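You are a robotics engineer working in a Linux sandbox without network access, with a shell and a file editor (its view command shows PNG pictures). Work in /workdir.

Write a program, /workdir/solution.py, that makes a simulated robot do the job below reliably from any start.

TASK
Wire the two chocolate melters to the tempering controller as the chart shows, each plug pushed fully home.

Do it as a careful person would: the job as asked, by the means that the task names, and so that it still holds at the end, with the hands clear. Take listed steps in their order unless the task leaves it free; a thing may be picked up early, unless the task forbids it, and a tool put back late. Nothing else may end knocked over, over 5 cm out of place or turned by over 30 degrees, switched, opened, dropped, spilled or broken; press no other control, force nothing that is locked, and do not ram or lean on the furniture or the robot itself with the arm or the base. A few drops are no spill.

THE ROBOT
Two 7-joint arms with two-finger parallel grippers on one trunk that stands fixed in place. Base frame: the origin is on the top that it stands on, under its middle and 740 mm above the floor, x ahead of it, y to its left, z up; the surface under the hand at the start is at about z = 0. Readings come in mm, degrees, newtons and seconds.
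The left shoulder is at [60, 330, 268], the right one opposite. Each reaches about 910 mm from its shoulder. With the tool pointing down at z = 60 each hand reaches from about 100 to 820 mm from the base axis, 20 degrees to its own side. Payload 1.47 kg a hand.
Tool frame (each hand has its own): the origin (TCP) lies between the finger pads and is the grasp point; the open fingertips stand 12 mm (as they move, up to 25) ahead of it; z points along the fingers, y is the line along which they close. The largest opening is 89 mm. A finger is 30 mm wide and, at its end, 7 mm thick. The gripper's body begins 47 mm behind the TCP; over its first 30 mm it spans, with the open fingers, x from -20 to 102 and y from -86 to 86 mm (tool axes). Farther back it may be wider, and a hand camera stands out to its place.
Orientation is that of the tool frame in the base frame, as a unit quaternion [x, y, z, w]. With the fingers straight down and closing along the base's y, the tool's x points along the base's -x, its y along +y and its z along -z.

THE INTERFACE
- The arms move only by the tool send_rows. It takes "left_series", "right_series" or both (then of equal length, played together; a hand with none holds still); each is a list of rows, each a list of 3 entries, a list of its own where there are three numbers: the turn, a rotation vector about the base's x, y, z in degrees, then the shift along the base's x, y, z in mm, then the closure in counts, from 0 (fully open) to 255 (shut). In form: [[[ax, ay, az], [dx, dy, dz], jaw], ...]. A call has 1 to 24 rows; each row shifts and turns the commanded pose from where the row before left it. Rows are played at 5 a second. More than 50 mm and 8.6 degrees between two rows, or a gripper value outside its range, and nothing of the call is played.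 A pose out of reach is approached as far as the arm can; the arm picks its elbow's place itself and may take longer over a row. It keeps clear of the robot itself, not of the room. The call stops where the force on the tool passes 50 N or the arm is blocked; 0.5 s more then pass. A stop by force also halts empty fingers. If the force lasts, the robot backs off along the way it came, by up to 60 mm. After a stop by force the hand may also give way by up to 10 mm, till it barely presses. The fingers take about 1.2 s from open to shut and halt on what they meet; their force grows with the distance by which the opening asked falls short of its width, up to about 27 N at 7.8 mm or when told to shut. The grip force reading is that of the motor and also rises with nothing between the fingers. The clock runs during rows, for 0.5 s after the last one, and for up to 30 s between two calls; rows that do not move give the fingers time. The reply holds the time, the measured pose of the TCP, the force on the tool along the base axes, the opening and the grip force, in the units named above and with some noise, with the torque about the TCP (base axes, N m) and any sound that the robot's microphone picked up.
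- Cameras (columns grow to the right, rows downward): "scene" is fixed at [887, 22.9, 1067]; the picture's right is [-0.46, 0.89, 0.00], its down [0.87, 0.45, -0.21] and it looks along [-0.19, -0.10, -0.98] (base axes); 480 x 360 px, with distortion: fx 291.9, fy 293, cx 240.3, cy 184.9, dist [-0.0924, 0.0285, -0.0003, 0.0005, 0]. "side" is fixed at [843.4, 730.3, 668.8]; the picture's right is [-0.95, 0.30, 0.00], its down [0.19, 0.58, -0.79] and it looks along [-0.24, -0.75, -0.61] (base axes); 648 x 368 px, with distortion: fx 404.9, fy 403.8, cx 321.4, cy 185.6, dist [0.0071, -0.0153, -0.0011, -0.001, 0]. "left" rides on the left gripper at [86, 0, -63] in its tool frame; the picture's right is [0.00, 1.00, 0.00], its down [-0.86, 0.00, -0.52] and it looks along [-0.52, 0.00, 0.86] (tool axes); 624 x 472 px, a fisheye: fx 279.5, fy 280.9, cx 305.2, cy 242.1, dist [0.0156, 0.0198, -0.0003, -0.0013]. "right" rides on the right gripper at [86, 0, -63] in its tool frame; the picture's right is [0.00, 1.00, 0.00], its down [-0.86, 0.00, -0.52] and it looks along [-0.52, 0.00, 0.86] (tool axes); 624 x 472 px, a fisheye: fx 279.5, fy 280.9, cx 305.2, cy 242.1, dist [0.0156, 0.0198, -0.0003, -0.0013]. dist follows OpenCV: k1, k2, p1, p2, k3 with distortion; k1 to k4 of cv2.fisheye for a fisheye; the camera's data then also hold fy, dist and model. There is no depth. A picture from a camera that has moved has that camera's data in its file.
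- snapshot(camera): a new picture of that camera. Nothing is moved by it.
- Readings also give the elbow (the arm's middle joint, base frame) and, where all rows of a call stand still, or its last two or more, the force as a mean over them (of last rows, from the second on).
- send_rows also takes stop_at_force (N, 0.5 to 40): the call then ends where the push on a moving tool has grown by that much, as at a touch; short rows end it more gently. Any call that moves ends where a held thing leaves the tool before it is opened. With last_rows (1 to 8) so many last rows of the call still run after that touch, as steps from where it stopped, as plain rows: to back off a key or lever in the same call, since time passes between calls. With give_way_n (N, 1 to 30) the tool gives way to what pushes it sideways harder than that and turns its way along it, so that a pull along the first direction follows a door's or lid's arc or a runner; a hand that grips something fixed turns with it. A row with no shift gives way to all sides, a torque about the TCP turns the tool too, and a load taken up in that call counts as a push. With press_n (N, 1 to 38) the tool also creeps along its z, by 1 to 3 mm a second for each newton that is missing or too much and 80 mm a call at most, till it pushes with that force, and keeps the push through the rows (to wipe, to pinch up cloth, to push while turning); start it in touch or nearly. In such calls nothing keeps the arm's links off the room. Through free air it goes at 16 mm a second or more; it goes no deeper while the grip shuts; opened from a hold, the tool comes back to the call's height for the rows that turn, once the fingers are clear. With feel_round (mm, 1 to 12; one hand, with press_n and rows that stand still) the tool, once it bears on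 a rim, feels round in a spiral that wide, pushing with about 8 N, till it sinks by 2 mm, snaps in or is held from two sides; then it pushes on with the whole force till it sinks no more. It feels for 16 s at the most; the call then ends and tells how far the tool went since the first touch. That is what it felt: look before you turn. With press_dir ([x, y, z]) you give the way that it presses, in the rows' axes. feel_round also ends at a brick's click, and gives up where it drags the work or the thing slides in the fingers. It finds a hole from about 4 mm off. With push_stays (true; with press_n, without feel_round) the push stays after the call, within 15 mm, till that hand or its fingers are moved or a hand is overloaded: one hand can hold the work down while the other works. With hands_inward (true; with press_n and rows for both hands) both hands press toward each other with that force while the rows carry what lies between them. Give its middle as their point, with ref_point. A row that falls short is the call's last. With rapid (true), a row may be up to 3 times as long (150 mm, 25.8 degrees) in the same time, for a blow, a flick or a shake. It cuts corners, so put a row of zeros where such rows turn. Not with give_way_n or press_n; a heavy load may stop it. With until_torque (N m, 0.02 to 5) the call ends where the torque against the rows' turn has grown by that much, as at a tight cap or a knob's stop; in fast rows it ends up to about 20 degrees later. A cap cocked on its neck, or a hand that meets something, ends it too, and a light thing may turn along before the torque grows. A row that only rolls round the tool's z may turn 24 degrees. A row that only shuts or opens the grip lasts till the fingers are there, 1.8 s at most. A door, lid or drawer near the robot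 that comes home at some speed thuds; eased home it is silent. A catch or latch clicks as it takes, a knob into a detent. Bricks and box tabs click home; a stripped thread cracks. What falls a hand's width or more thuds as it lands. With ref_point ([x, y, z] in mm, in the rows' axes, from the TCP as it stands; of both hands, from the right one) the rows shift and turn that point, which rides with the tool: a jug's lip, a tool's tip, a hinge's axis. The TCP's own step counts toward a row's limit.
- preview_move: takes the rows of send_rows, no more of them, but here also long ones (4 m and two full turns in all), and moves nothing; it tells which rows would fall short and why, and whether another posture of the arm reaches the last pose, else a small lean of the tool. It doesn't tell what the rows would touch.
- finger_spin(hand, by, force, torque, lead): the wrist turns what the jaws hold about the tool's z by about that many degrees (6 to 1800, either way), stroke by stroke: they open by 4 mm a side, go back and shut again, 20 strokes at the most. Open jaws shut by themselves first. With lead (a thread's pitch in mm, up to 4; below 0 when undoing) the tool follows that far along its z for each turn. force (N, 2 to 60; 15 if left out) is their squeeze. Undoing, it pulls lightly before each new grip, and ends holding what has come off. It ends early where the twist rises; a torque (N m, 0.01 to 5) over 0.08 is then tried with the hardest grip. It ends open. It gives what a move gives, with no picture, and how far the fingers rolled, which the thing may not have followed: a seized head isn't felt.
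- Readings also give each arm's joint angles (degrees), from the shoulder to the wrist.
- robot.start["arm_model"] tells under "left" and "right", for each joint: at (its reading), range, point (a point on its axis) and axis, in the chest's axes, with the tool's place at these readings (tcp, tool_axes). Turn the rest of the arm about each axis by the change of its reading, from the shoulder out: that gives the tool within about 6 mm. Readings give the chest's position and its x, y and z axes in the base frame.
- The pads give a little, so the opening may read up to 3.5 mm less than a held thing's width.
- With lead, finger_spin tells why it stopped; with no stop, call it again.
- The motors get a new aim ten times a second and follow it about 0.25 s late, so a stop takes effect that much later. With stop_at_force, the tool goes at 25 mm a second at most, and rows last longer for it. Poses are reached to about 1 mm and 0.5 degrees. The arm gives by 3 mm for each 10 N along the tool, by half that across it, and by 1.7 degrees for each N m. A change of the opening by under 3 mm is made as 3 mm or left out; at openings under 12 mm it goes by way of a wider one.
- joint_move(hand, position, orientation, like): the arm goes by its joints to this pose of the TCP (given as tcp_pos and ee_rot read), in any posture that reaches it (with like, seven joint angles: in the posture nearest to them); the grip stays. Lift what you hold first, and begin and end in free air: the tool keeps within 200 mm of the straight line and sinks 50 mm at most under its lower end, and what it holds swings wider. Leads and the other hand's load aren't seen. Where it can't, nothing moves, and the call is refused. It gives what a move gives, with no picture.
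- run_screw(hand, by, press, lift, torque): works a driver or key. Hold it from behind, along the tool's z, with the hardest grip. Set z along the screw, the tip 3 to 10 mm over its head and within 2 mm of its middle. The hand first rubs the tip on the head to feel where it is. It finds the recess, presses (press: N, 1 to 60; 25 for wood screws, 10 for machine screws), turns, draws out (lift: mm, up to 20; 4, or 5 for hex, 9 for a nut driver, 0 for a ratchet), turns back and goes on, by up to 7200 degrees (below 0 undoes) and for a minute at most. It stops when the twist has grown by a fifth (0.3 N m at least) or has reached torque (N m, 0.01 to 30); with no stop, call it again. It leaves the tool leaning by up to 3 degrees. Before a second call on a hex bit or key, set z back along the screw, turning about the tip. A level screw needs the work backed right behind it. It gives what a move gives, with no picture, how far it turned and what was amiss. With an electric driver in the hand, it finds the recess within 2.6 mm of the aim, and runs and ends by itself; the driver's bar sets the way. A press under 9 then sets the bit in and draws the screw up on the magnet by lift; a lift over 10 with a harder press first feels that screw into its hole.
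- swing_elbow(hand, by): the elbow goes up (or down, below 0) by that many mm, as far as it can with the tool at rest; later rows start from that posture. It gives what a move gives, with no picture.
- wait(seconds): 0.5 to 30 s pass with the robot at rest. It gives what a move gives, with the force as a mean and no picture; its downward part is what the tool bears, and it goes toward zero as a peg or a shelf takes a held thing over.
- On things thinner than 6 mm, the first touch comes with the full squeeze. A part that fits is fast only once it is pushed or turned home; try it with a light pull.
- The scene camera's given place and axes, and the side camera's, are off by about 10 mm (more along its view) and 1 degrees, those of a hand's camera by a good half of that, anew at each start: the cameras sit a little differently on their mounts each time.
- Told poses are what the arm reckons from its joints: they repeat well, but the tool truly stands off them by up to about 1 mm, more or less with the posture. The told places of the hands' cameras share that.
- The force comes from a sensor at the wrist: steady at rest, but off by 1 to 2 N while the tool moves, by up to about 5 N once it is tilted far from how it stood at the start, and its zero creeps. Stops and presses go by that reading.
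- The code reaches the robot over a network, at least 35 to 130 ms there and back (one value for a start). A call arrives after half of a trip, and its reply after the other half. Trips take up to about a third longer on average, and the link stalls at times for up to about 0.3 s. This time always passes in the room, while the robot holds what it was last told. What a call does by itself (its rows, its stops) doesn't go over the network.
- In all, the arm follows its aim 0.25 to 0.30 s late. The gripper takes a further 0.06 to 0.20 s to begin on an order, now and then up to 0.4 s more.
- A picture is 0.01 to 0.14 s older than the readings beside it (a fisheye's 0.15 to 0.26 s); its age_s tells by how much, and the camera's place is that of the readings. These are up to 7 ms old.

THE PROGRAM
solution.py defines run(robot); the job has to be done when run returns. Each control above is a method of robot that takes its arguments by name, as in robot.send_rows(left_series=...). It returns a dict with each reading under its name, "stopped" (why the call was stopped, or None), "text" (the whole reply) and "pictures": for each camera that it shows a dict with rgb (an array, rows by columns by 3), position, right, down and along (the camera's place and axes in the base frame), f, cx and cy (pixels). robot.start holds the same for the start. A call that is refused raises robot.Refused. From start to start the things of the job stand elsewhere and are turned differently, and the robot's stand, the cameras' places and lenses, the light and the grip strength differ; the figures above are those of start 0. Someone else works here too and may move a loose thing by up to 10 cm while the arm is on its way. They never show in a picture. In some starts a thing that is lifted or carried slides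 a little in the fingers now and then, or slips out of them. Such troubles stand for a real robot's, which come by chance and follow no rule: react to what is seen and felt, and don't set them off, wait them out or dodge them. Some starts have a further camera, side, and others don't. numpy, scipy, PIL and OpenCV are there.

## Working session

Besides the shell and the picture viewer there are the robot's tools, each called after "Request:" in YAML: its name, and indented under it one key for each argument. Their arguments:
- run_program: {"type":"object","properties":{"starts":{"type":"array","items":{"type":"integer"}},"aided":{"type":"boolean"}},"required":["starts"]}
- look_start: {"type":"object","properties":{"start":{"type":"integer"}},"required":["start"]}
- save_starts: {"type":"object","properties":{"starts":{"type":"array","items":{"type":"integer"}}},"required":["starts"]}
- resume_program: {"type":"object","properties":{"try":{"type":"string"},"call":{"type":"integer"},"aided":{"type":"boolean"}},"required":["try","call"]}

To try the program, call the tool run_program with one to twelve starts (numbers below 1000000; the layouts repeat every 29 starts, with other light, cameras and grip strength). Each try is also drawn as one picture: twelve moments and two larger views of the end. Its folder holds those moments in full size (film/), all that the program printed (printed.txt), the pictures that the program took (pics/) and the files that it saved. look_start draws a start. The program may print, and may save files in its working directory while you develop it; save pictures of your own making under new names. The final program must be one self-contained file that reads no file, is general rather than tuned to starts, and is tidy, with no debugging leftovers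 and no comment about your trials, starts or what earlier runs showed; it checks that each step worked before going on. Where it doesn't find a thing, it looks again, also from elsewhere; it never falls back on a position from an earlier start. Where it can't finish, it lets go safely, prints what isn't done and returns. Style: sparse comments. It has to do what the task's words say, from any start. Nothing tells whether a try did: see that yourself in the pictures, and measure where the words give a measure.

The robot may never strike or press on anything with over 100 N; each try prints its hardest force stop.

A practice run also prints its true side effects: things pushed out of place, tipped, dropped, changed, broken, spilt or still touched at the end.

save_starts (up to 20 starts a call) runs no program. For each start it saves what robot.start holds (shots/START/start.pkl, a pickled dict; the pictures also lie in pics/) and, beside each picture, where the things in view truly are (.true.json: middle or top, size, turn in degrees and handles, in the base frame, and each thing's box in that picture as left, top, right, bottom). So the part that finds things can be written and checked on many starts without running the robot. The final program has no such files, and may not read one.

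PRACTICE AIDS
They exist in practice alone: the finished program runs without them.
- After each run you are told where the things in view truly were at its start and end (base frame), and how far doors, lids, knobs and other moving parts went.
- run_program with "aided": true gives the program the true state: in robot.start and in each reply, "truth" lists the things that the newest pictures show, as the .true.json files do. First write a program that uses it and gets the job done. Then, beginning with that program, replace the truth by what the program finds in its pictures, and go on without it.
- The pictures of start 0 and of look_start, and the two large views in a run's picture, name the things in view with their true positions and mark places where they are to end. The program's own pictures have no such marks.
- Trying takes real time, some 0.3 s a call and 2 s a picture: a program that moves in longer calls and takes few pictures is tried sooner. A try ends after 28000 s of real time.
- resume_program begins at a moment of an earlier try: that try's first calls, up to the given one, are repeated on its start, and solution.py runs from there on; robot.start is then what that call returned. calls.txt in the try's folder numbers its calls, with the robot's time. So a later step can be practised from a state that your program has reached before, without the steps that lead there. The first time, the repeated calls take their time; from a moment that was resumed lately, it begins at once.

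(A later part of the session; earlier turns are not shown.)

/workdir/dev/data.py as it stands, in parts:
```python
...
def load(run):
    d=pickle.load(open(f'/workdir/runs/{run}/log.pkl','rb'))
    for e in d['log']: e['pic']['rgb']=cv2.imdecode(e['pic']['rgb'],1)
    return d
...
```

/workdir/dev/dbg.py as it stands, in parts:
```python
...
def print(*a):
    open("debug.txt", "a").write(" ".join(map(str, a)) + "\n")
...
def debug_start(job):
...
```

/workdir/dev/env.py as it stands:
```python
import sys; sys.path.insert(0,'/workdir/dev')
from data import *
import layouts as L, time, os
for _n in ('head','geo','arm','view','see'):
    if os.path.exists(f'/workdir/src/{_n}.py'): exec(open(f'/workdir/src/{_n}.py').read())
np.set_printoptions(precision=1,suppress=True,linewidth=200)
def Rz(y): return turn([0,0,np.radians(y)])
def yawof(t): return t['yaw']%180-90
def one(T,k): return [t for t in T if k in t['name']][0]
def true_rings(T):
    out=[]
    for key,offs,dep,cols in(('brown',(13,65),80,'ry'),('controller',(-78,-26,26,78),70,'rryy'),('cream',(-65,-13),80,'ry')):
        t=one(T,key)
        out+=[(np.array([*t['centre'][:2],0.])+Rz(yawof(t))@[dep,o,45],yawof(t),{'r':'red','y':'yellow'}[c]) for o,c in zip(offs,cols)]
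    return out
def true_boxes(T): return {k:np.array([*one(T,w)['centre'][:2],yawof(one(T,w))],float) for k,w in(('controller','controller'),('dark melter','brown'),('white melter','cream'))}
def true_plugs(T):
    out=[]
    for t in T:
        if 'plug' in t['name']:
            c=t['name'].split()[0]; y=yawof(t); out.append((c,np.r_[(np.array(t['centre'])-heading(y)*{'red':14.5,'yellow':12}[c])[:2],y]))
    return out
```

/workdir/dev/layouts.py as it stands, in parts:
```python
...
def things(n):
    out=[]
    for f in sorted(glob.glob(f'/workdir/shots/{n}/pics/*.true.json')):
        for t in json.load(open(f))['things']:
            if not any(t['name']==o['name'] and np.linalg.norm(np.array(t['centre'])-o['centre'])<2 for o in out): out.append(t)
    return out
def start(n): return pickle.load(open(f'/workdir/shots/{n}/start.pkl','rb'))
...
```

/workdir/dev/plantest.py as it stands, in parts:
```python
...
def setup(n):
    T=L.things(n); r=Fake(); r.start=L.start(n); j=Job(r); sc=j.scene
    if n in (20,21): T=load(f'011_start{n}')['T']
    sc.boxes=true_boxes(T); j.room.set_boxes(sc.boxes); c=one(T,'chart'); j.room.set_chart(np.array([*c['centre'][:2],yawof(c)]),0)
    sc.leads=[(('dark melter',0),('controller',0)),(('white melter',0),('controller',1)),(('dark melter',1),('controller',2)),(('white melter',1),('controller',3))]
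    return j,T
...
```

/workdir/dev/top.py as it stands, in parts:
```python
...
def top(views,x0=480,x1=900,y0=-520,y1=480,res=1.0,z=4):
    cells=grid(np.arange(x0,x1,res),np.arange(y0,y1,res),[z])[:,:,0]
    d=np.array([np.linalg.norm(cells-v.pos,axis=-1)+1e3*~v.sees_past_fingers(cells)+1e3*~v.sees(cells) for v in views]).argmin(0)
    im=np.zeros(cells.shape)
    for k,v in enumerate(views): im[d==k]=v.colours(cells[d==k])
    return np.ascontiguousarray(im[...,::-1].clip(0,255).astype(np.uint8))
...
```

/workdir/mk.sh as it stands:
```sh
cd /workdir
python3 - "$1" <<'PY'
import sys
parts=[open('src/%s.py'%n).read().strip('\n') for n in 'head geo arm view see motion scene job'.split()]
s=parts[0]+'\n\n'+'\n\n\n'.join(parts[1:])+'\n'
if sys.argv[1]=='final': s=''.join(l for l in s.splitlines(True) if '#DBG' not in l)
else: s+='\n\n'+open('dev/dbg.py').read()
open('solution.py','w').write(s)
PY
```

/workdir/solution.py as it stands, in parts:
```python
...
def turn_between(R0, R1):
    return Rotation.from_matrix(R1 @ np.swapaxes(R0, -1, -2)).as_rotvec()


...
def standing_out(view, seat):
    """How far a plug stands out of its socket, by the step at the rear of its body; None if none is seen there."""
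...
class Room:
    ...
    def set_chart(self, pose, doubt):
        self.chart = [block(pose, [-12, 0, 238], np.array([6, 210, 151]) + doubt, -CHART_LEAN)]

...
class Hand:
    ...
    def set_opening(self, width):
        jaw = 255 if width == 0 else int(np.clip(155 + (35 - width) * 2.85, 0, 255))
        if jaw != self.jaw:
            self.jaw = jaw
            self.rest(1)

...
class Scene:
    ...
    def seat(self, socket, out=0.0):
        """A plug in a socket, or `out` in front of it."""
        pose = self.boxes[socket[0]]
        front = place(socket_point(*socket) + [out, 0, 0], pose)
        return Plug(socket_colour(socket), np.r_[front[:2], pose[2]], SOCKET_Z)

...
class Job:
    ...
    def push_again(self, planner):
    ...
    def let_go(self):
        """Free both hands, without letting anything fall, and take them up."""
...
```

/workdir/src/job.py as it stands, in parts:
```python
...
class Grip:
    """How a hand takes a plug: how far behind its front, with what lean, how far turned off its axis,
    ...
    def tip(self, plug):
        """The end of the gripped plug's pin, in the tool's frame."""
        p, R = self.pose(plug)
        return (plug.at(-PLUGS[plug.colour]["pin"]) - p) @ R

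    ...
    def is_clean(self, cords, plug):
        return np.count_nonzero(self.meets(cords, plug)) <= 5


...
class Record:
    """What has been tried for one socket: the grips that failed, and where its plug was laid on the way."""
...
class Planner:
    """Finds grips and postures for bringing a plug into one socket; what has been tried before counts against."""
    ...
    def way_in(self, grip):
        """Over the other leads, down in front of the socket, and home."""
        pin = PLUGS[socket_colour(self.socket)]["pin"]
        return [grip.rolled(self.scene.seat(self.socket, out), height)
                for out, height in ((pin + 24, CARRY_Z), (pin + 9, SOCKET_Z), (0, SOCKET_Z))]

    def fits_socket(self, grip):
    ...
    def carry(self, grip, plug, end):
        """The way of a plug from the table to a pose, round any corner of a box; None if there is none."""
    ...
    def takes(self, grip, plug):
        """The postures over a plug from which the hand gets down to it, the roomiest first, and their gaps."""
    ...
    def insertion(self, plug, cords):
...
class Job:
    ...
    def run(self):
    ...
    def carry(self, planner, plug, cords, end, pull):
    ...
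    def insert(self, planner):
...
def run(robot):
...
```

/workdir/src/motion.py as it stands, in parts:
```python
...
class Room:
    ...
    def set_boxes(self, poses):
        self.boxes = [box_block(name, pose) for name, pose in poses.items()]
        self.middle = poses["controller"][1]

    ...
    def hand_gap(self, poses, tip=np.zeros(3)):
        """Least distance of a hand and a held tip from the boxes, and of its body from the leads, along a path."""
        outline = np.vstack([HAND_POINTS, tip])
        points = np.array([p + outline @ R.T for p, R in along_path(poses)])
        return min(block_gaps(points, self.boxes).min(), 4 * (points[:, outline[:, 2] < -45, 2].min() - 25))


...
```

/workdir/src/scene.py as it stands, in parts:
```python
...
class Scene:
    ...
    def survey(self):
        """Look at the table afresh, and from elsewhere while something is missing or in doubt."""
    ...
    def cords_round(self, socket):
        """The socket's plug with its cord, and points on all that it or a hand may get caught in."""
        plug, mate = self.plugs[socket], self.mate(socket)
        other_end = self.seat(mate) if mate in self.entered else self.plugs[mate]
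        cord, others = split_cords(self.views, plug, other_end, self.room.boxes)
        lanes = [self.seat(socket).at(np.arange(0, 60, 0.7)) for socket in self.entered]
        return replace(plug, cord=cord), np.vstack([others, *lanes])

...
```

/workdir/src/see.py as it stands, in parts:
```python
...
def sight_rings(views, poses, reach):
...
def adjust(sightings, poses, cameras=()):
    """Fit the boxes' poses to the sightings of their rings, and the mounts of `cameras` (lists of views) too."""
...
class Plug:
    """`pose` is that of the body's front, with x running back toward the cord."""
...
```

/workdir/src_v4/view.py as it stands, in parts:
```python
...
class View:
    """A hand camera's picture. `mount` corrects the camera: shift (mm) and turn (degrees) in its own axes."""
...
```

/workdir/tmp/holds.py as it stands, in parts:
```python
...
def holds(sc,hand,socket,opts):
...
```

```bash
cd /workdir; cat src/view.py | sed -n 1,79p; cat dev/top.py; python3 - <<'EOF'
import glob,json,re
calls={int(l.split()[0]):l.split() for l in open('runs/024_start5005/calls.txt')}
fs=sorted(glob.glob('runs/024_start5005/pics/*.json'),key=lambda f:int(re.search(r'/(\d+)_',f)[1]))
snaps=[(k,float(v[1])) for k,v in calls.items() if v[3]=='snapshot']
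print(len(fs),len(snaps))
for f,s in zip([f for f in fs if '/000_' not in f],snaps):
    if s[1]>1000 or s[1]<80: print(f.split('/')[-1][:-5],s,json.load(open(f))['position'],end=' | ')
EOF
```

```text
# ---------------------------------------------------------------- pictures

def chroma(rgb, colour):
    """How much each pixel has of the colour of the red or the yellow parts, and its highest and lowest channel."""
    r, g, b = np.moveaxis(rgb, -1, 0)
    if colour == "red":
        return np.maximum(r - np.maximum(g, b) - 1.5 * np.maximum(g - b - 15, 0), 0), r, np.minimum(g, b)
    return np.maximum(np.minimum(r, g) - b - 1.5 * np.maximum(r - 1.3 * g, 0), 0), np.maximum(r, g), b


def tint_map(rgb, colour):
    """About 0.5 on things of the colour."""
    amount, high, _ = chroma(rgb, colour)
    return amount / (high + 70)


def lead_map(rgb, colour):
    """1 on slim things of the colour, also where glare washes them out, and 0 on wide surfaces."""
    amount, high, low = chroma(rgb, colour)
    share = amount / np.minimum(high + 70, 1.2 * (255 - low) + 40)
    ground = cv2.blur(cv2.morphologyEx(cv2.blur(share, (3, 3)), cv2.MORPH_OPEN, np.ones((41, 41))), (9, 9))
    return np.clip((share - ground) / 0.36, 0, 1)


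class View:
    """A hand camera's picture. `mount` corrects the camera: shift (mm) and turn (degrees) in its own axes."""

    def __init__(self, pic, mount):
        self.pic = pic
        self.rgb = pic["rgb"].astype(np.float32)
        self.tints = {colour: tint_map(self.rgb, colour) for colour in PLUGS}
        self.leads = {colour: lead_map(self.rgb, colour) for colour in PLUGS}
        self.told_axes = Rotation.from_matrix(np.array([pic["right"], pic["down"], pic["along"]])).as_matrix()
        self.set_mount(mount)

    def set_mount(self, mount):
        self.pos = np.array(self.pic["position"]) + mount[:3] @ self.told_axes
        self.axes = turn(np.radians(mount[3:6])) @ self.told_axes

    def project(self, points):
        pic, d = self.pic, self.pic["dist"]
        c = (points - self.pos) @ self.axes.T
        r = np.hypot(c[..., 0], c[..., 1]) + 1e-9
        angle = np.minimum(np.arctan2(r, c[..., 2]), 1.5)
        s = angle ** 2
        k = angle * (1 + s * (d[0] + s * (d[1] + s * (d[2] + s * d[3])))) / r
        return np.stack([pic["f"] * c[..., 0] * k + pic["cx"], pic["fy"] * c[..., 1] * k + pic["cy"]], -1)

    def sees(self, points):
        u, v = np.moveaxis(self.project(points), -1, 0)
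        rows, cols = self.rgb.shape[:2]
        in_circle = np.hypot(u - self.pic["cx"], v - self.pic["cy"]) < 1.08 * self.pic["f"]
        return (u > 2) & (u < cols - 3) & (v > 2) & (v < rows - 3) & in_circle

    def sees_past_fingers(self, points):
        return self.sees(points) & (self.project(points)[..., 1] < self.pic["cy"] + 0.15 * self.pic["f"])

    def hidden(self, points, blocks):
        """Which points lie in or behind one of the blocks."""
        sights = points + np.multiply.outer(np.linspace(0, 0.8, 50), self.pos - points)
        return block_gaps(sights, blocks).min(0) < 4

    def sample(self, image, points):
        pixels = self.project(points)
        return ndimage.map_coordinates(image, [pixels[..., 1], pixels[..., 0]], order=1)

    def tint(self, colour, points):
        return self.sample(self.tints[colour], points)

    def lead(self, colour, points):
        return self.sample(self.leads[colour], points)

    def colours(self, points):
        return np.stack([self.sample(self.rgb[..., k], points) for k in range(3)], -1)

    def onto_level(self, points, z):
        """Where the sight lines through the points meet a level plane."""
        rays = points - self.pos
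        return self.pos + rays * (z - self.pos[2]) / rays[..., 2:]
import sys,pickle; sys.path.insert(0,'/workdir/dev')
exec(open('/workdir/dev/env.py').read())
def entries(run):
    log=pickle.load(open(f'/workdir/runs/{run}/log.pkl','rb'))['log']
    for e in log:
        t=e['truth']; e['T']=(t['things'] if isinstance(t,dict) else t) or []
    return log
def view_of(e):
    p=dict(e['pic']); p['rgb']=cv2.imdecode(p['rgb'],1); return View(p,e['mount'])
def top(views,x0=480,x1=900,y0=-520,y1=480,res=1.0,z=4):
    cells=grid(np.arange(x0,x1,res),np.arange(y0,y1,res),[z])[:,:,0]
    d=np.array([np.linalg.norm(cells-v.pos,axis=-1)+1e3*~v.sees_past_fingers(cells)+1e3*~v.sees(cells) for v in views]).argmin(0)
    im=np.zeros(cells.shape)
    for k,v in enumerate(views): im[d==k]=v.colours(cells[d==k])
    return np.ascontiguousarray(im[...,::-1].clip(0,255).astype(np.uint8))
if __name__=='__main__':
    ims=[]
    for a in sys.argv[2:]:
        run,calls=a.split(':'); log=entries(run)
        vs=[view_of(min(log,key=lambda e:abs(e['call']-int(c)))) for c in calls.split(',')]
        im=top(vs,res=1.4); cv2.putText(im,a[9:],(4,290),0,0.5,(0,255,0),1); ims.append(im)
    cols=int(sys.argv[1])
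    while len(ims)%cols: ims.append(ims[0]*0)
    cv2.imwrite('/workdir/tmp/m.png',np.vstack([np.hstack(ims[k:k+cols]) for k in range(0,len(ims),cols)]))
137 133
858_left (8, 11.1) [709.0, 120.0, 165.2] | 1019_left (13, 17.8) [784.5, 200.6, 191.9] | 765_right (16, 21.8) [742.7, -208.9, 321.9] | 015_right (19, 24.7) [537.5, -304.9, 375.3] | 231_right (25, 32.0) [742.1, -208.6, 321.4] | 676_left (28, 35.3) [682.7, 49.1, 253.1] | 878_left (32, 40.2) [648.9, 149.1, 252.5] | 377_left (35, 43.0) [729.4, 131.2, 138.5] | 237_right (39, 48.3) [724.5, -217.2, 153.0] | 180_right (42, 51.1) [742.1, -206.8, 322.4] | 823_left (46, 55.4) [701.4, 156.2, 252.9] | 485_right (49, 58.0) [742.9, -209.8, 322.0] | 489_left (54, 67.3) [617.6, 76.3, 253.3] | 519_left (57, 69.8) [638.6, 122.7, 252.6] | 829_left (63, 79.5) [779.6, 140.1, 165.8] | 731_right (568, 1058.6) [742.1, -209.0, 322.4] | 1099_left (571, 1061.0) [653.9, 153.3, 252.8] | 985_left (577, 1070.9) [641.4, 131.7, 252.9] | 886_left (615, 1147.0) [739.4, 147.2, 165.8] | 009_left (618, 1150.2) [537.0, 304.8, 376.8] | 041_left (622, 1157.3) [717.8, 158.9, 148.2] | 050_right (628, 1191.5) [700.5, -242.2, 212.0] | 514_right (641, 1216.4) [742.3, -209.4, 323.0] | 789_left (644, 1218.7) [741.7, 269.8, 323.5] | 312_right (648, 1225.2) [631.4, -127.7, 252.0] | 121_right (672, 1284.1) [742.0, -207.2, 322.3] | 728_left (675, 1286.7) [741.9, 269.2, 324.1] | 912_left (679, 1292.8) [700.8, 119.4, 165.3] | 796_left (687, 1329.0) [631.2, 115.7, 252.6] | 126_right (705, 1367.8) [692.3, -125.0, 251.9] | 482_left (708, 1371.1) [742.1, 268.5, 323.1] | 029_left (712, 1379.7) [764.9, 158.9, 293.1] | 556_left (731, 1438.1) [699.5, 42.3, 181.6] | 926_left (734, 1441.3) [741.4, 270.1, 324.0] | 953_left (738, 1449.3) [741.4, 269.5, 323.7] | 321_right (744, 1477.5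) [730.4, -93.7, 153.1] | 899_left (757, 1504.1) [741.4, 270.5, 323.7] | 540_left (760, 1506.6) [741.6, 270.0, 323.6] | 186_right (764, 1512.5) [726.4, -106.5, 164.2] | 453_left (770, 1531.6) [742.1, 270.3, 323.4] | 1157_left (785, 1562.8) [713.0, 153.7, 182.6] | 871_left (788, 1565.2) [741.4, 271.0, 323.0] | 981_right (792, 1571.9) [742.4, -209.1, 322.8] | 703_right (798, 1600.2) [707.3, 4.2, 251.3] | 1094_right (811, 1623.3) [742.1, -210.4, 321.9] | 978_left (814, 1625.8) [741.8, 270.6, 323.5] | 1032_left (818, 1631.4) [741.7, 270.9, 323.5] | 1035_right (825, 1663.6) [742.7, -208.5, 322.4] | 064_left (838, 1691.6) [741.7, 271.8, 324.0] | 019_left (841, 1694.0) [716.5, 239.9, 324.2] | 1071_left (845, 1701.3) [655.1, 117.0, 252.8] | 525_left (851, 1734.0) [731.2, 148.5, 140.3] | 038_left (864, 1756.6) [699.2, 47.8, 213.3] | 902_right (867, 1759.0) [742.6, -209.4, 322.9] | 1122_right (871, 1765.5) [742.2, -210.0, 322.0] | 033_left (878, 1801.4) [699.7, 299.8, 212.5] | 624_right (891, 1825.3) [742.2, -209.3, 323.0] | 460_left (894, 1827.8) [626.9, 104.2, 252.7] | 365_right (898, 1836.7) [742.6, -210.1, 322.7] | 369_left (915, 1893.3) [655.6, 193.9, 252.8] | 1170_left (918, 1895.7) [741.6, 269.5, 323.8] | 683_right (922, 1903.5) [690.1, 52.2, 191.1] | 280_right (928, 1943.1) [742.1, -209.6, 322.6] | 669_left (942, 1970.7) [741.6, 269.8, 323.9] | 874_right (945, 1973.2) [742.5, -208.7, 322.0] | 284_left (949, 1978.9) [674.2, 53.5, 252.7] | 118_left (955, 2009.3) [741.5, 271.5, 363.5] | 1067_right (968, 2041.1) [742.2, -209.8, 322.0] | 425_right (971, 2043.7) [742.4, -209.8, 322.5] | 511_left (975, 2052.6) [741.5, 268.8, 324.0] | 543_right (999, 2121.5) [742.4, -209.7, 322.2] | 054_right (1002, 2124.7) [700.5, 10.4, 211.9] | 308_right (1006, 2131.1) [743.0, -209.6, 321.9] | 1013_left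 (1013, 2167.1) [759.9, 199.8, 253.1] | 852_left (1026, 2190.2) [631.5, 118.1, 253.1] | 022_right (1029, 2192.6) [717.9, -240.2, 322.2] | 1126_left (1033, 2198.6) [630.5, 119.8, 253.1] | 1106_left (1040, 2220.6) [733.9, 154.2, 165.4] | 1091_left (1053, 2248.5) [741.4, 270.7, 323.7] | 277_left (1056, 2250.9) [741.7, 269.7, 323.3] | 291_right (1060, 2258.3) [693.9, 68.7, 191.1] | 046_right (1077, 2313.5) [765.8, -100.6, 291.9] | 620_left (1080, 2316.1) [741.7, 269.5, 323.4] | 1151_left (1084, 2322.9) [651.3, 148.9, 252.4] | 1144_left (1090, 2345.5) [742.0, 270.4, 323.9] | 960_left (1103, 2374.5) [607.6, 113.1, 252.7] | 929_right (1106, 2376.9) [743.0, -209.4, 322.1] | 
```

```bash
cd /workdir; cat > dev/redo.py <<'EOF'
# offline: rebuild the program's knowledge from the pictures of an unaided run
import sys,glob,json,re; sys.path.insert(0,'/workdir/dev')
_n=__name__; __name__='x'
exec(open('/workdir/dev/top.py').read()); exec(open('/workdir/dev/plantest.py').read())
debug=print; debug_survey=lambda *a:None; debug_hover=lambda *a:None
def pics(run):
    fs=sorted(glob.glob(f'/workdir/runs/{run}/pics/*.json'),key=lambda f:int(re.search(r'/(\d+)_[a-z]+.json',f)[1]))
    fs=[f for f in fs if '/000_' not in f]
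    snaps=[(int(l.split()[0]),float(l.split()[1])) for l in open(f'/workdir/runs/{run}/calls.txt') if 'snapshot' in l]
    out=[]
    for f,s in zip(fs,snaps):
        p=json.load(open(f)); p['rgb']=cv2.imread(f[:-4]+'png')[...,::-1]
        out.append(dict(call=s[0],t=s[1],side=f[:-5].split('_')[-1],pic=p,name=f.split('/')[-1][:-5]))
    return out
def rebuild(run,ncal=12,first=2):
    n=int(run.split('start')[1])%29; j,T=setup(n); sc=j.scene; P=pics(run)
    V=[View(p['pic'],np.zeros(6)) for p in P[first:ncal]]
    cams=[[v for v,p in zip(V,P[first:ncal]) if p['side']==h.side] for h in j.hands]
    for reach in (20,6):
        sg=sight_rings(V,sc.boxes,reach); sc.boxes,mounts,err=adjust(sg,sc.boxes,cams)
    print('calib',np.median(err),len(err),sc.boxes)
    M={h.side:m for h,m in zip(j.hands,mounts)}; j.room.set_boxes(sc.boxes)
    return j,sc,P,lambda p:View(p['pic'],M[p['side']])
EOF
cat > tmp/f5005.py <<'EOF'
exec(open('/workdir/dev/redo.py').read())
j,sc,P,mk=rebuild('024_start5005')
for p in P:
    if p['t']>1000 or p['t']<75: print(p['name'],p['call'],p['t'],np.round(p['pic']['position']),end=' | ')
EOF
python3 tmp/f5005.py
```

```text
calib 0.27985871073948565 57 {'controller': array([482. ,  32.1,   3.6]), 'dark melter': array([ 478.4, -203.5,    4.1]), 'white melter': array([506.8, 270. ,  -8.6])}
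009_left 8 11.1 [537. 305. 377.] | 015_right 13 17.8 [ 538. -305.  375.] | 019_left 16 21.8 [716. 240. 324.] | 022_right 19 24.7 [ 718. -240.  322.] | 029_left 25 32.0 [765. 159. 293.] | 033_left 28 35.3 [700. 300. 212.] | 038_left 32 40.2 [699.  48. 213.] | 041_left 35 43.0 [718. 159. 148.] | 046_right 39 48.3 [ 766. -101.  292.] | 050_right 42 51.1 [ 700. -242.  212.] | 054_right 46 55.4 [700.  10. 212.] | 058_right 49 58.0 [ 720. -101.  147.] | 064_left 54 67.3 [742. 272. 324.] | 068_right 57 69.8 [ 742. -208.  322.] | 620_left 568 1058.6 [742. 270. 323.] | 624_right 571 1061.0 [ 742. -209.  323.] | 630_left 577 1070.9 [781. 288. 165.] | 669_left 615 1147.0 [742. 270. 324.] | 672_right 618 1150.2 [ 742. -210.  322.] | 676_left 622 1157.3 [683.  49. 253.] | 683_right 628 1191.5 [690.  52. 191.] | 696_left 641 1216.4 [743. 270. 324.] | 699_right 644 1218.7 [ 742. -209.  323.] | 703_right 648 1225.2 [707.   4. 251.] | 728_left 672 1284.1 [742. 269. 324.] | 731_right 675 1286.7 [ 742. -209.  322.] | 735_left 679 1292.8 [753.  92. 253.] | 744_left 687 1329.0 [604.  44. 112.] | 762_left 705 1367.8 [741. 270. 323.] | 765_right 708 1371.1 [ 743. -209.  322.] | 769_left 712 1379.7 [589. 114. 253.] | 789_left 731 1438.1 [742. 270. 324.] | 792_right 734 1441.3 [ 742. -209.  323.] | 796_left 738 1449.3 [631. 116. 253.] | 802_left 744 1477.5 [697. 100. 166.] | 816_left 757 1504.1 [742. 270. 323.] | 819_right 760 1506.6 [ 743. -209.  322.] | 823_left 764 1512.5 [701. 156. 253.] | 829_left 770 1531.6 [780. 140. 166.] | 845_left 785 1562.8 [741. 271. 324.] | 848_right 788 1565.2 [ 742. -210.  322.] | 852_left 792 1571.9 [632. 118. 253.] | 858_left 798 1600.2 [709. 120. 165.] | 871_left 811 1623.3 [741. 271. 323.] | 874_right 814 1625.8 [ 742. -209.  322.] | 878_left 818 1631.4 [649.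 149. 252.] | 886_left 825 1663.6 [739. 147. 166.] | 899_left 838 1691.6 [741. 270. 324.] | 902_right 841 1694.0 [ 743. -209.  323.] | 906_left 845 1701.3 [610. 116. 253.] | 912_left 851 1734.0 [701. 119. 165.] | 926_left 864 1756.6 [741. 270. 324.] | 929_right 867 1759.0 [ 743. -209.  322.] | 933_left 871 1765.5 [642. 134. 253.] | 940_left 878 1801.4 [734. 134. 166.] | 953_left 891 1825.3 [741. 270. 324.] | 956_right 894 1827.8 [ 743. -209.  322.] | 960_left 898 1836.7 [608. 113. 253.] | 978_left 915 1893.3 [742. 271. 324.] | 981_right 918 1895.7 [ 742. -209.  323.] | 985_left 922 1903.5 [641. 132. 253.] | 991_left 928 1943.1 [692. 132. 182.] | 1006_left 942 1970.7 [741. 271. 323.] | 1009_right 945 1973.2 [ 742. -209.  322.] | 1013_left 949 1978.9 [760. 200. 253.] | 1019_left 955 2009.3 [784. 201. 192.] | 1032_left 968 2041.1 [742. 271. 324.] | 1035_right 971 2043.7 [ 743. -208.  322.] | 1039_left 975 2052.6 [620. 116. 253.] | 1064_left 999 2121.5 [741. 270. 324.] | 1067_right 1002 2124.7 [ 742. -210.  322.] | 1071_left 1006 2131.1 [655. 117. 253.] | 1078_left 1013 2167.1 [724. 123. 165.] | 1091_left 1026 2190.2 [741. 271. 324.] | 1094_right 1029 2192.6 [ 742. -210.  322.] | 1099_left 1033 2198.6 [654. 153. 253.] | 1106_left 1040 2220.6 [734. 154. 165.] | 1119_left 1053 2248.5 [741. 270. 324.] | 1122_right 1056 2250.9 [ 742. -210.  322.] | 1126_left 1060 2258.3 [630. 120. 253.] | 1144_left 1077 2313.5 [742. 270. 324.] | 1147_right 1080 2316.1 [ 743. -209.  322.] | 1151_left 1084 2322.9 [651. 149. 252.] | 1157_left 1090 2345.5 [713. 154. 183.] | 1170_left 1103 2374.5 [742. 270. 324.] | 1173_right 1106 2376.9 [ 742. -209.  322.] | 
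```

```bash
cd /workdir; cat > tmp/f5005.py <<'EOF'
exec(open('/workdir/dev/redo.py').read())
j,sc,P,mk=rebuild('024_start5005')
by={p['name'].split('_')[0]:p for p in P}
ims=[]
for a in ('696','728','762','789','816','845','871','899','926','953','978','1006','1032','1064','1091','1119','1144','1170'):
    im=top([mk(by[a])],x0=500,x1=820,y0=-60,y1=300,res=1.4,z=6); cv2.putText(im,a+' %d'%by[a]['t'],(4,220),0,0.5,(0,255,0),1); ims.append(im)
cv2.imwrite('tmp/m.png',np.vstack([np.hstack(ims[k:k+6]) for k in range(0,18,6)]))
EOF
python3 tmp/f5005.py
```

```text
calib 0.27985871073948565 57 {'controller': array([482. ,  32.1,   3.6]), 'dark melter': array([ 478.4, -203.5,    4.1]), 'white melter': array([506.8, 270. ,  -8.6])}
```

View /workdir/tmp/m.png

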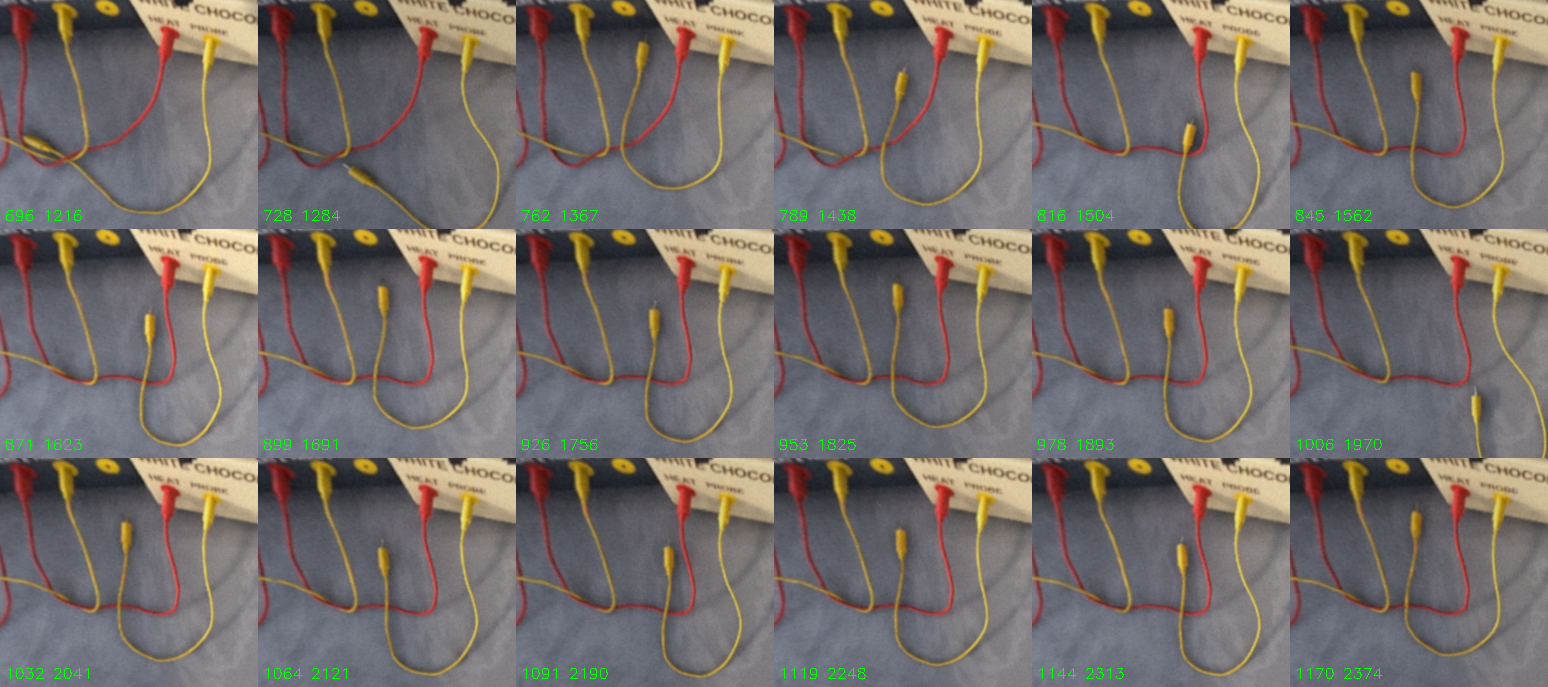

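```bash
cd /workdir; cat > tmp/f5005.py <<'EOF'
exec(open('/workdir/dev/redo.py').read())
j,sc,P,mk=rebuild('024_start5005')
by={p['name'].split('_')[0]:p for p in P}
sc.begun={s for l in sc.leads for s in l}-{('controller',3)}
for a,b in (('620','624'),('845','848'),('899','902')):
    vs=[mk(by[a]),mk(by[b])]
    sc.table_views=lambda: iter([[(None,v) for v in vs]])
    sc.survey(); s=('controller',3)
    if a=='620': continue
    print(sc.boxes)
    plug,cords=sc.cords_round(s); pl=Planner(sc,s,Record())
    print(plug.pose,[len(pl.holds[h][0]) for h in j.hands])
    for cost,g in pl.grips:
        way=pl.way_in(g); hg=j.room.hand_gap(way)
        if hg>0:
            path=None
            c=pl.carry(g,plug,way[0])
            print(g.hand.side,g.back,g.lean,g.roll,'hand gap %.1f'%hg,'fits',pl.fits_socket(g),'clean',g.is_clean(cords,plug),'takes',len(pl.takes(g,plug)[0]),'carry',bool(c),'gap at over %.1f'%j.room.hand_gap([way[0]],g.tip(plug)))
    d=pl.insertion(plug,cords); print('direct',d and (d.grip.hand.side,d.grip.back,d.grip.lean,d.grip.roll,d.gap))
EOF
python3 tmp/f5005.py
```

```text
calib 0.27985871073948565 57 {'controller': array([482. ,  32.1,   3.6]), 'dark melter': array([ 478.4, -203.5,    4.1]), 'white melter': array([506.8, 270. ,  -8.6])}
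{'controller': array([474.1,  30.9,   3.3]), 'dark melter': array([ 476. , -204. ,    4.2]), 'white melter': array([503.6, 267.4, -10.1])}
[602.8 115.2   3.5] [132, 135]
right 23 3 18 hand gap 4.2 fits True clean True takes 0 carry True gap at over 24.0
left 23 10 -15 hand gap 1.8 fits False clean True takes 4 carry True gap at over 24.0
left 23 3 -28 hand gap 5.5 fits False clean True takes 6 carry True gap at over 24.0
right 23 10 18 hand gap 3.9 fits True clean True takes 0 carry True gap at over 24.0
left 18 3 -15 hand gap 0.5 fits False clean True takes 7 carry True gap at over 19.5
right 23 3 30 hand gap 2.7 fits True clean True takes 0 carry True gap at over 24.0
left 29 3 -15 hand gap 1.0 fits False clean True takes 5 carry True gap at over 24.0
right 18 3 18 hand gap 0.5 fits False clean True takes 0 carry True gap at over 21.2
right 29 3 18 hand gap 4.4 fits True clean True takes 0 carry True gap at over 24.0
left 23 10 -28 hand gap 3.9 fits True clean True takes 4 carry True gap at over 24.0
right 23 10 30 hand gap 3.9 fits True clean True takes 0 carry True gap at over 24.0
left 18 3 -28 hand gap 0.5 fits False clean True takes 7 carry True gap at over 24.0
left 29 10 -15 hand gap 1.0 fits False clean True takes 3 carry True gap at over 24.0
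right 18 3 30 hand gap 0.5 fits False clean True takes 0 carry True gap at over 24.0
left 29 3 -28 hand gap 6.2 fits False clean True takes 5 carry True gap at over 24.0
right 29 10 18 hand gap 5.6 fits True clean True takes 0 carry True gap at over 24.0
right 29 3 30 hand gap 2.7 fits True clean True takes 0 carry True gap at over 24.0
right 29 -8 18 hand gap 0.6 fits False clean True takes 0 carry True gap at over 24.0
left 29 10 -28 hand gap 9.9 fits True clean True takes 3 carry True gap at over 24.0
right 29 10 30 hand gap 9.9 fits True clean True takes 0 carry True gap at over 24.0
direct None
{'controller': array([474.1,  30.9,   3.3]), 'dark melter': array([ 476. , -204. ,    4.2]), 'white melter': array([503.6, 267.4, -10.1])}
[582.1 114.1   3.5] [132, 135]
right 23 3 18 hand gap 4.2 fits True clean True takes 0 carry True gap at over 24.0
left 23 10 -15 hand gap 1.8 fits False clean True takes 7 carry True gap at over 24.0
left 23 3 -28 hand gap 5.5 fits False clean True takes 9 carry True gap at over 24.0
right 23 10 18 hand gap 3.9 fits True clean True takes 0 carry True gap at over 24.0
left 18 3 -15 hand gap 0.5 fits False clean True takes 0 carry False gap at over 19.5
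right 23 3 30 hand gap 2.7 fits True clean True takes 0 carry True gap at over 24.0
left 29 3 -15 hand gap 1.0 fits False clean True takes 7 carry True gap at over 24.0
right 18 3 18 hand gap 0.5 fits False clean True takes 0 carry False gap at over 21.2
right 29 3 18 hand gap 4.4 fits True clean True takes 0 carry True gap at over 24.0
left 23 10 -28 hand gap 3.9 fits True clean True takes 7 carry True gap at over 24.0
right 23 10 30 hand gap 3.9 fits True clean True takes 0 carry True gap at over 24.0
left 18 3 -28 hand gap 0.5 fits False clean True takes 0 carry False gap at over 24.0
left 29 10 -15 hand gap 1.0 fits False clean True takes 5 carry True gap at over 24.0
right 18 3 30 hand gap 0.5 fits False clean True takes 0 carry False gap at over 24.0
left 29 3 -28 hand gap 6.2 fits False clean True takes 7 carry True gap at over 24.0
right 29 10 18 hand gap 5.6 fits True clean True takes 0 carry True gap at over 24.0
right 29 3 30 hand gap 2.7 fits True clean True takes 0 carry True gap at over 24.0
right 29 -8 18 hand gap 0.6 fits False clean True takes 0 carry False gap at over 24.0
left 29 10 -28 hand gap 9.9 fits True clean True takes 5 carry True gap at over 24.0
right 29 10 30 hand gap 9.9 fits True clean True takes 0 carry True gap at over 24.0
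direct None
```

```bash
cd /workdir; cat > tmp/grips.py <<'EOF'
import sys
__name__='x'
exec(open('/workdir/dev/plantest.py').read())
j,T=setup(17); sc=j.scene
sc.boxes={'controller': np.array([474.1,  30.9,   3.3]), 'dark melter': np.array([ 476. , -204. ,    4.2]), 'white melter': np.array([503.6, 267.4, -10.1])}
j.room.set_boxes(sc.boxes); s=('controller',3); pl=Planner(sc,s,Record()); plug=Plug('yellow',np.array([602.8,115.2,3.5]),6.25)
for h in j.hands:
  for back,lean in itertools.product((23,29),(3,10,17)):
    row=[]
    for roll in (-28,-24,-21,-18,-15,-8,0,10,18,24,30):
        g=Grip(h,back,lean,0,roll); pl.grips=[(0,g)]; d=pl.insertion(plug,np.zeros((0,3)))
        row.append('%d:%.1f/%s'%(roll,j.room.hand_gap(pl.way_in(g)),'%d'%d.gap if d else '-'))
    print(h.side,back,lean,' '.join(row))
R=j.hands[1]
for x in range(570,720,20):
    print(x,' '.join('%4s'%(lambda t:'%d'%t[1].max() if len(t[0]) else '-')(pl.takes(Grip(R,23,3),Plug('yellow',np.array([x,y,3.5]),6.25))) for y in range(-20,160,20)))
EOF
python3 tmp/grips.py
```

```text
left 23 3 -28:5.5/- -24:5.5/- -21:5.5/7 -18:4.4/16 -15:-0.4/- -8:-7.0/- 0:-15.7/- 10:-25.2/- 18:-31.7/- 24:-33.3/- 30:-34.4/-
left 23 10 -28:3.9/- -24:3.9/- -21:3.9/- -18:3.9/- -15:1.9/- -8:-5.2/- 0:-12.1/- 10:-24.4/- 18:-26.1/- 24:-27.2/- 30:-28.0/-
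left 23 17 -28:1.3/- -24:1.3/- -21:1.3/- -18:1.3/- -15:1.3/- -8:-4.0/- 0:-9.9/- 10:-18.5/- 18:-20.3/- 24:-21.4/- 30:-22.3/-
left 29 3 -28:6.2/- -24:11.5/- -21:9.0/9 -18:4.5/16 -15:1.1/- -8:-7.2/- 0:-15.2/- 10:-24.2/- 18:-25.8/- 24:-27.5/- 30:-29.5/-
left 29 10 -28:9.9/- -24:9.9/- -21:9.9/- -18:5.7/- -15:1.0/- -8:-3.9/- 0:-12.0/- 10:-18.5/- 18:-20.3/- 24:-21.3/- 30:-22.2/-
left 29 17 -28:7.3/- -24:7.3/- -21:7.3/- -18:7.3/- -15:4.6/- -8:-1.4/- 0:-9.9/- 10:-12.6/- 18:-14.4/- 24:-15.5/- 30:-16.9/-
right 23 3 -28:-34.1/- -24:-33.3/- -21:-32.2/- -18:-31.7/- -15:-29.7/- -8:-23.3/- 0:-15.7/- 10:-5.1/- 18:4.4/- 24:5.5/- 30:2.7/-
right 23 10 -28:-27.7/- -24:-27.2/- -21:-26.7/- -18:-26.1/- -15:-25.5/- -8:-21.9/- 0:-12.1/- 10:-3.3/- 18:3.9/- 24:3.9/- 30:3.9/-
right 23 17 -28:-22.0/- -24:-21.4/- -21:-20.9/- -18:-20.3/- -15:-19.6/- -8:-18.0/- 0:-9.9/- 10:-2.4/- 18:1.3/- 24:1.3/- 30:1.3/-
right 29 3 -28:-28.2/- -24:-27.5/- -21:-26.8/- -18:-25.8/- -15:-25.3/- -8:-23.7/- 0:-15.2/- 10:-5.3/- 18:4.5/- 24:11.5/- 30:2.7/-
right 29 10 -28:-21.9/- -24:-21.3/- -21:-20.8/- -18:-20.3/- -15:-19.7/- -8:-18.0/- 0:-12.0/- 10:-3.2/- 18:5.7/- 24:9.9/- 30:9.9/-
right 29 17 -28:-16.1/- -24:-15.5/- -21:-15.0/- -18:-14.4/- -15:-13.8/- -8:-12.1/- 0:-9.9/- 10:0.5/- 18:7.3/- 24:7.3/- 30:7.3/-
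570   49   48   37   24   12    -    -    -    -
590   47   36   25   13    -    -    -    -    -
610   41   29   15    -    -    -    -    -    -
630   30   16    -    -    -    -    -    -    -
650   16    -    -    -    -    -    -    -    -
670    -    -    -    -    -    -    -    -    -
690    -    -    -    -    -    -    -    -    -
710    -    -    -    -    -    -    -    -    -
```

```bash
cd /workdir; cat > dev/mkrepush.py <<'EOF'
# mkrepush.py RUN socket...   builds a test solution that pushes seated plugs once more (for resume_program)
import sys,subprocess
args=sys.argv[1:]
subprocess.run('bash mk.sh dev',shell=True,cwd='/workdir')
exec(open('/workdir/dev/redo.py').read())
run_name=args[0]; j,sc,P,mk=rebuild(run_name)
sc.begun={s for l in sc.leads for s in l}
vs=[mk(p) for p in P[-2:]]; sc.table_views=lambda: iter([[(None,v) for v in vs]]); sc.survey()
n=int(run_name.split('start')[1])%29; T=L.things(n); c=one(T,'chart')
M={}
for p in P[-2:]:
    v=mk(p); M[p['side']]=np.r_[(v.pos-v.pic['position'])@v.told_axes.T,np.degrees(turn_between(v.told_axes,v.axes))].tolist()
socks=[({'d':'dark melter','c':'controller','w':'white melter'}[s[0]],int(s[1])) for s in args[1:]]
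import json
model=json.loads(json.dumps(L.start(n)['arm_model'],default=lambda a:np.asarray(a).tolist()))
open('/workdir/solution.py','a').write(f'''
CAP=1e9
def run(robot):
    robot.start["arm_model"]={model!r}
    job=Job(robot); debug_start(job); sc=job.scene
    sc.boxes={{k:np.array(v) for k,v in {({k:v.tolist() for k,v in sc.boxes.items()})!r}.items()}}
    job.room.set_boxes(sc.boxes); job.room.set_chart(np.array({[*c['centre'][:2],float(yawof(c))]!r}),0)
    sc.leads={sc.leads!r}; sc.begun={{s for l in sc.leads for s in l}}
    for h in job.hands: h.mount=np.array({M!r}[h.side]); h.set_opening(26)
    for s in {socks!r}:
        sc.survey(); job.socket=s; print("==",s,[[round(standing_out(v,sc.seat(k)) or 0,1) for k in sorted(sc.begun)] for v in sc.views])
        try: job.push_again(Planner(sc,s,Record()))
        except Trouble as t: print(t); job.let_go()
    sc.survey(); print([[round(standing_out(v,sc.seat(k)) or 0,1) for k in sorted(sc.begun)] for v in sc.views])
''')
EOF
python3 dev/mkrepush.py 024_start5010 c1 c0 && tail -14 solution.py | cut -c1-250; tail -2 runs/024_start5010/calls.txt
```

```text
calib 0.16909369610476094 56 {'controller': array([447.8,  91.1,  -5.7]), 'dark melter': array([ 419. , -155.3,   -0.3]), 'white melter': array([448.1, 333.8, -13.5])}
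  box moved controller [447.8  91.1  -5.7] [443.4  90.3  -8.4]

CAP=1e9
def run(robot):
    robot.start["arm_model"]={'left': {'at': [67.65, -38.6, -41.42, 121.36, -24.32, 89.56, -146.7], 'range': [[-175.0, 175.0], [-116.0, 118.0], [-175.0, 175.0], [-3.0, 181.0], [-175.0, 175.0], [-95.0, 178.0], [-175.0, 175.0]], 'point': [[60.0, 330.0,
    job=Job(robot); debug_start(job); sc=job.scene
    sc.boxes={k:np.array(v) for k,v in {'controller': [443.4247771791865, 90.33692757841739, -8.391887031908281], 'dark melter': [418.95492608003906, -155.2935015234678, -0.33958642291763924], 'white melter': [448.1484821618158, 333.81987545852047, -
    job.room.set_boxes(sc.boxes); job.room.set_chart(np.array([232.0, 18.0, 2.0]),0)
    sc.leads=[(('dark melter', 0), ('controller', 0)), (('white melter', 0), ('controller', 1)), (('dark melter', 1), ('controller', 2)), (('white melter', 1), ('controller', 3))]; sc.begun={s for l in sc.leads for s in l}
    for h in job.hands: h.mount=np.array({'left': [-7.865222650052486, 0.07243968267025476, 0.7878388856167835, 0.08792519211392338, -0.10831868308498159, -0.06696396472279667], 'right': [6.08450241565754, 0.7697933339282875, 5.3230179489606195, 0.29
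    for s in [('controller', 1), ('controller', 0)]:
        sc.survey(); job.socket=s; print("==",s,[[round(standing_out(v,sc.seat(k)) or 0,1) for k in sorted(sc.begun)] for v in sc.views])
        try: job.push_again(Planner(sc,s,Record()))
        except Trouble as t: print(t); job.let_go()
    sc.survey(); print([[round(standing_out(v,sc.seat(k)) or 0,1) for k in sorted(sc.begun)] for v in sc.views])
565 1049.2 s wait
566 1049.2 s snapshot
```

Request:
resume_program:
  try: "024_start5010"
  call: 565
  aided: true

```text
start 5010: the program ran to its end; ended at 1200 s after 103 calls; force stops 0; side effects: none; picture: runs/025_start5010/film.png
truly, at the start (base frame, mm): red heater lead middle [719.0, -77.0, 3.0]; red plug middle [586.0, -109.0, 8.0], turned 70.0 degrees; red plug middle [636.0, 32.0, 8.0], turned 70.0 degrees; yellow probe lead middle [806.0, 410.0, 1.0]; yellow plug middle [721.0, 301.0, 6.0], turned 110.0 degrees; yellow plug middle [670.0, 440.0, 6.0], turned 110.0 degrees; red heater lead middle [612.0, -357.0, 3.0]; red plug middle [475.0, -366.0, 8.0], turned 61.0 degrees; red plug middle [549.0, -236.0, 8.0], turned 61.0 degrees; yellow probe lead middle [732.0, 218.0, 2.0]; yellow plug middle [654.0, 105.0, 6.0], turned 114.0 degrees; yellow plug middle [593.0, 241.0, 6.0], turned 114.0 degrees; wiring chart middle [232.0, 18.0, 190.0], turned 92.0 degrees; brown melter middle [419.0, -155.0, 65.0], turned 90.0 degrees; tempering controller middle [448.0, 91.0, 52.0], turned 84.0 degrees; cream melter middle [448.0, 334.0, 65.0], turned 77.0 degrees
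truly, at the end (base frame, mm): red heater lead middle [629.0, 135.0, 21.0]; red plug middle [521.0, 52.0, 45.0], turned 82.0 degrees; red plug middle [522.0, 247.0, 45.0], turned 75.0 degrees; yellow probe lead middle [647.0, 209.0, 21.0]; yellow plug middle [534.0, 156.0, 45.0], turned 82.0 degrees; yellow plug middle [533.0, 298.0, 45.0], turned 76.0 degrees; red heater lead middle [626.0, -79.0, 22.0]; red plug middle [513.0, -144.0, 45.0], turned 89.0 degrees; red plug middle [514.0, 1.0, 45.0], turned 81.0 degrees; yellow probe lead middle [630.0, -1.0, 20.0]; yellow plug middle [511.0, -91.0, 45.0], turned 90.0 degrees; yellow plug middle [527.0, 104.0, 45.0], turned 82.0 degrees; cream melter middle [447.0, 332.0, 65.0], turned 76.0 degrees; brown melter middle [419.0, -155.0, 65.0], turned 90.0 degrees; tempering controller middle [441.0, 90.0, 52.0], turned 82.0 degrees
```

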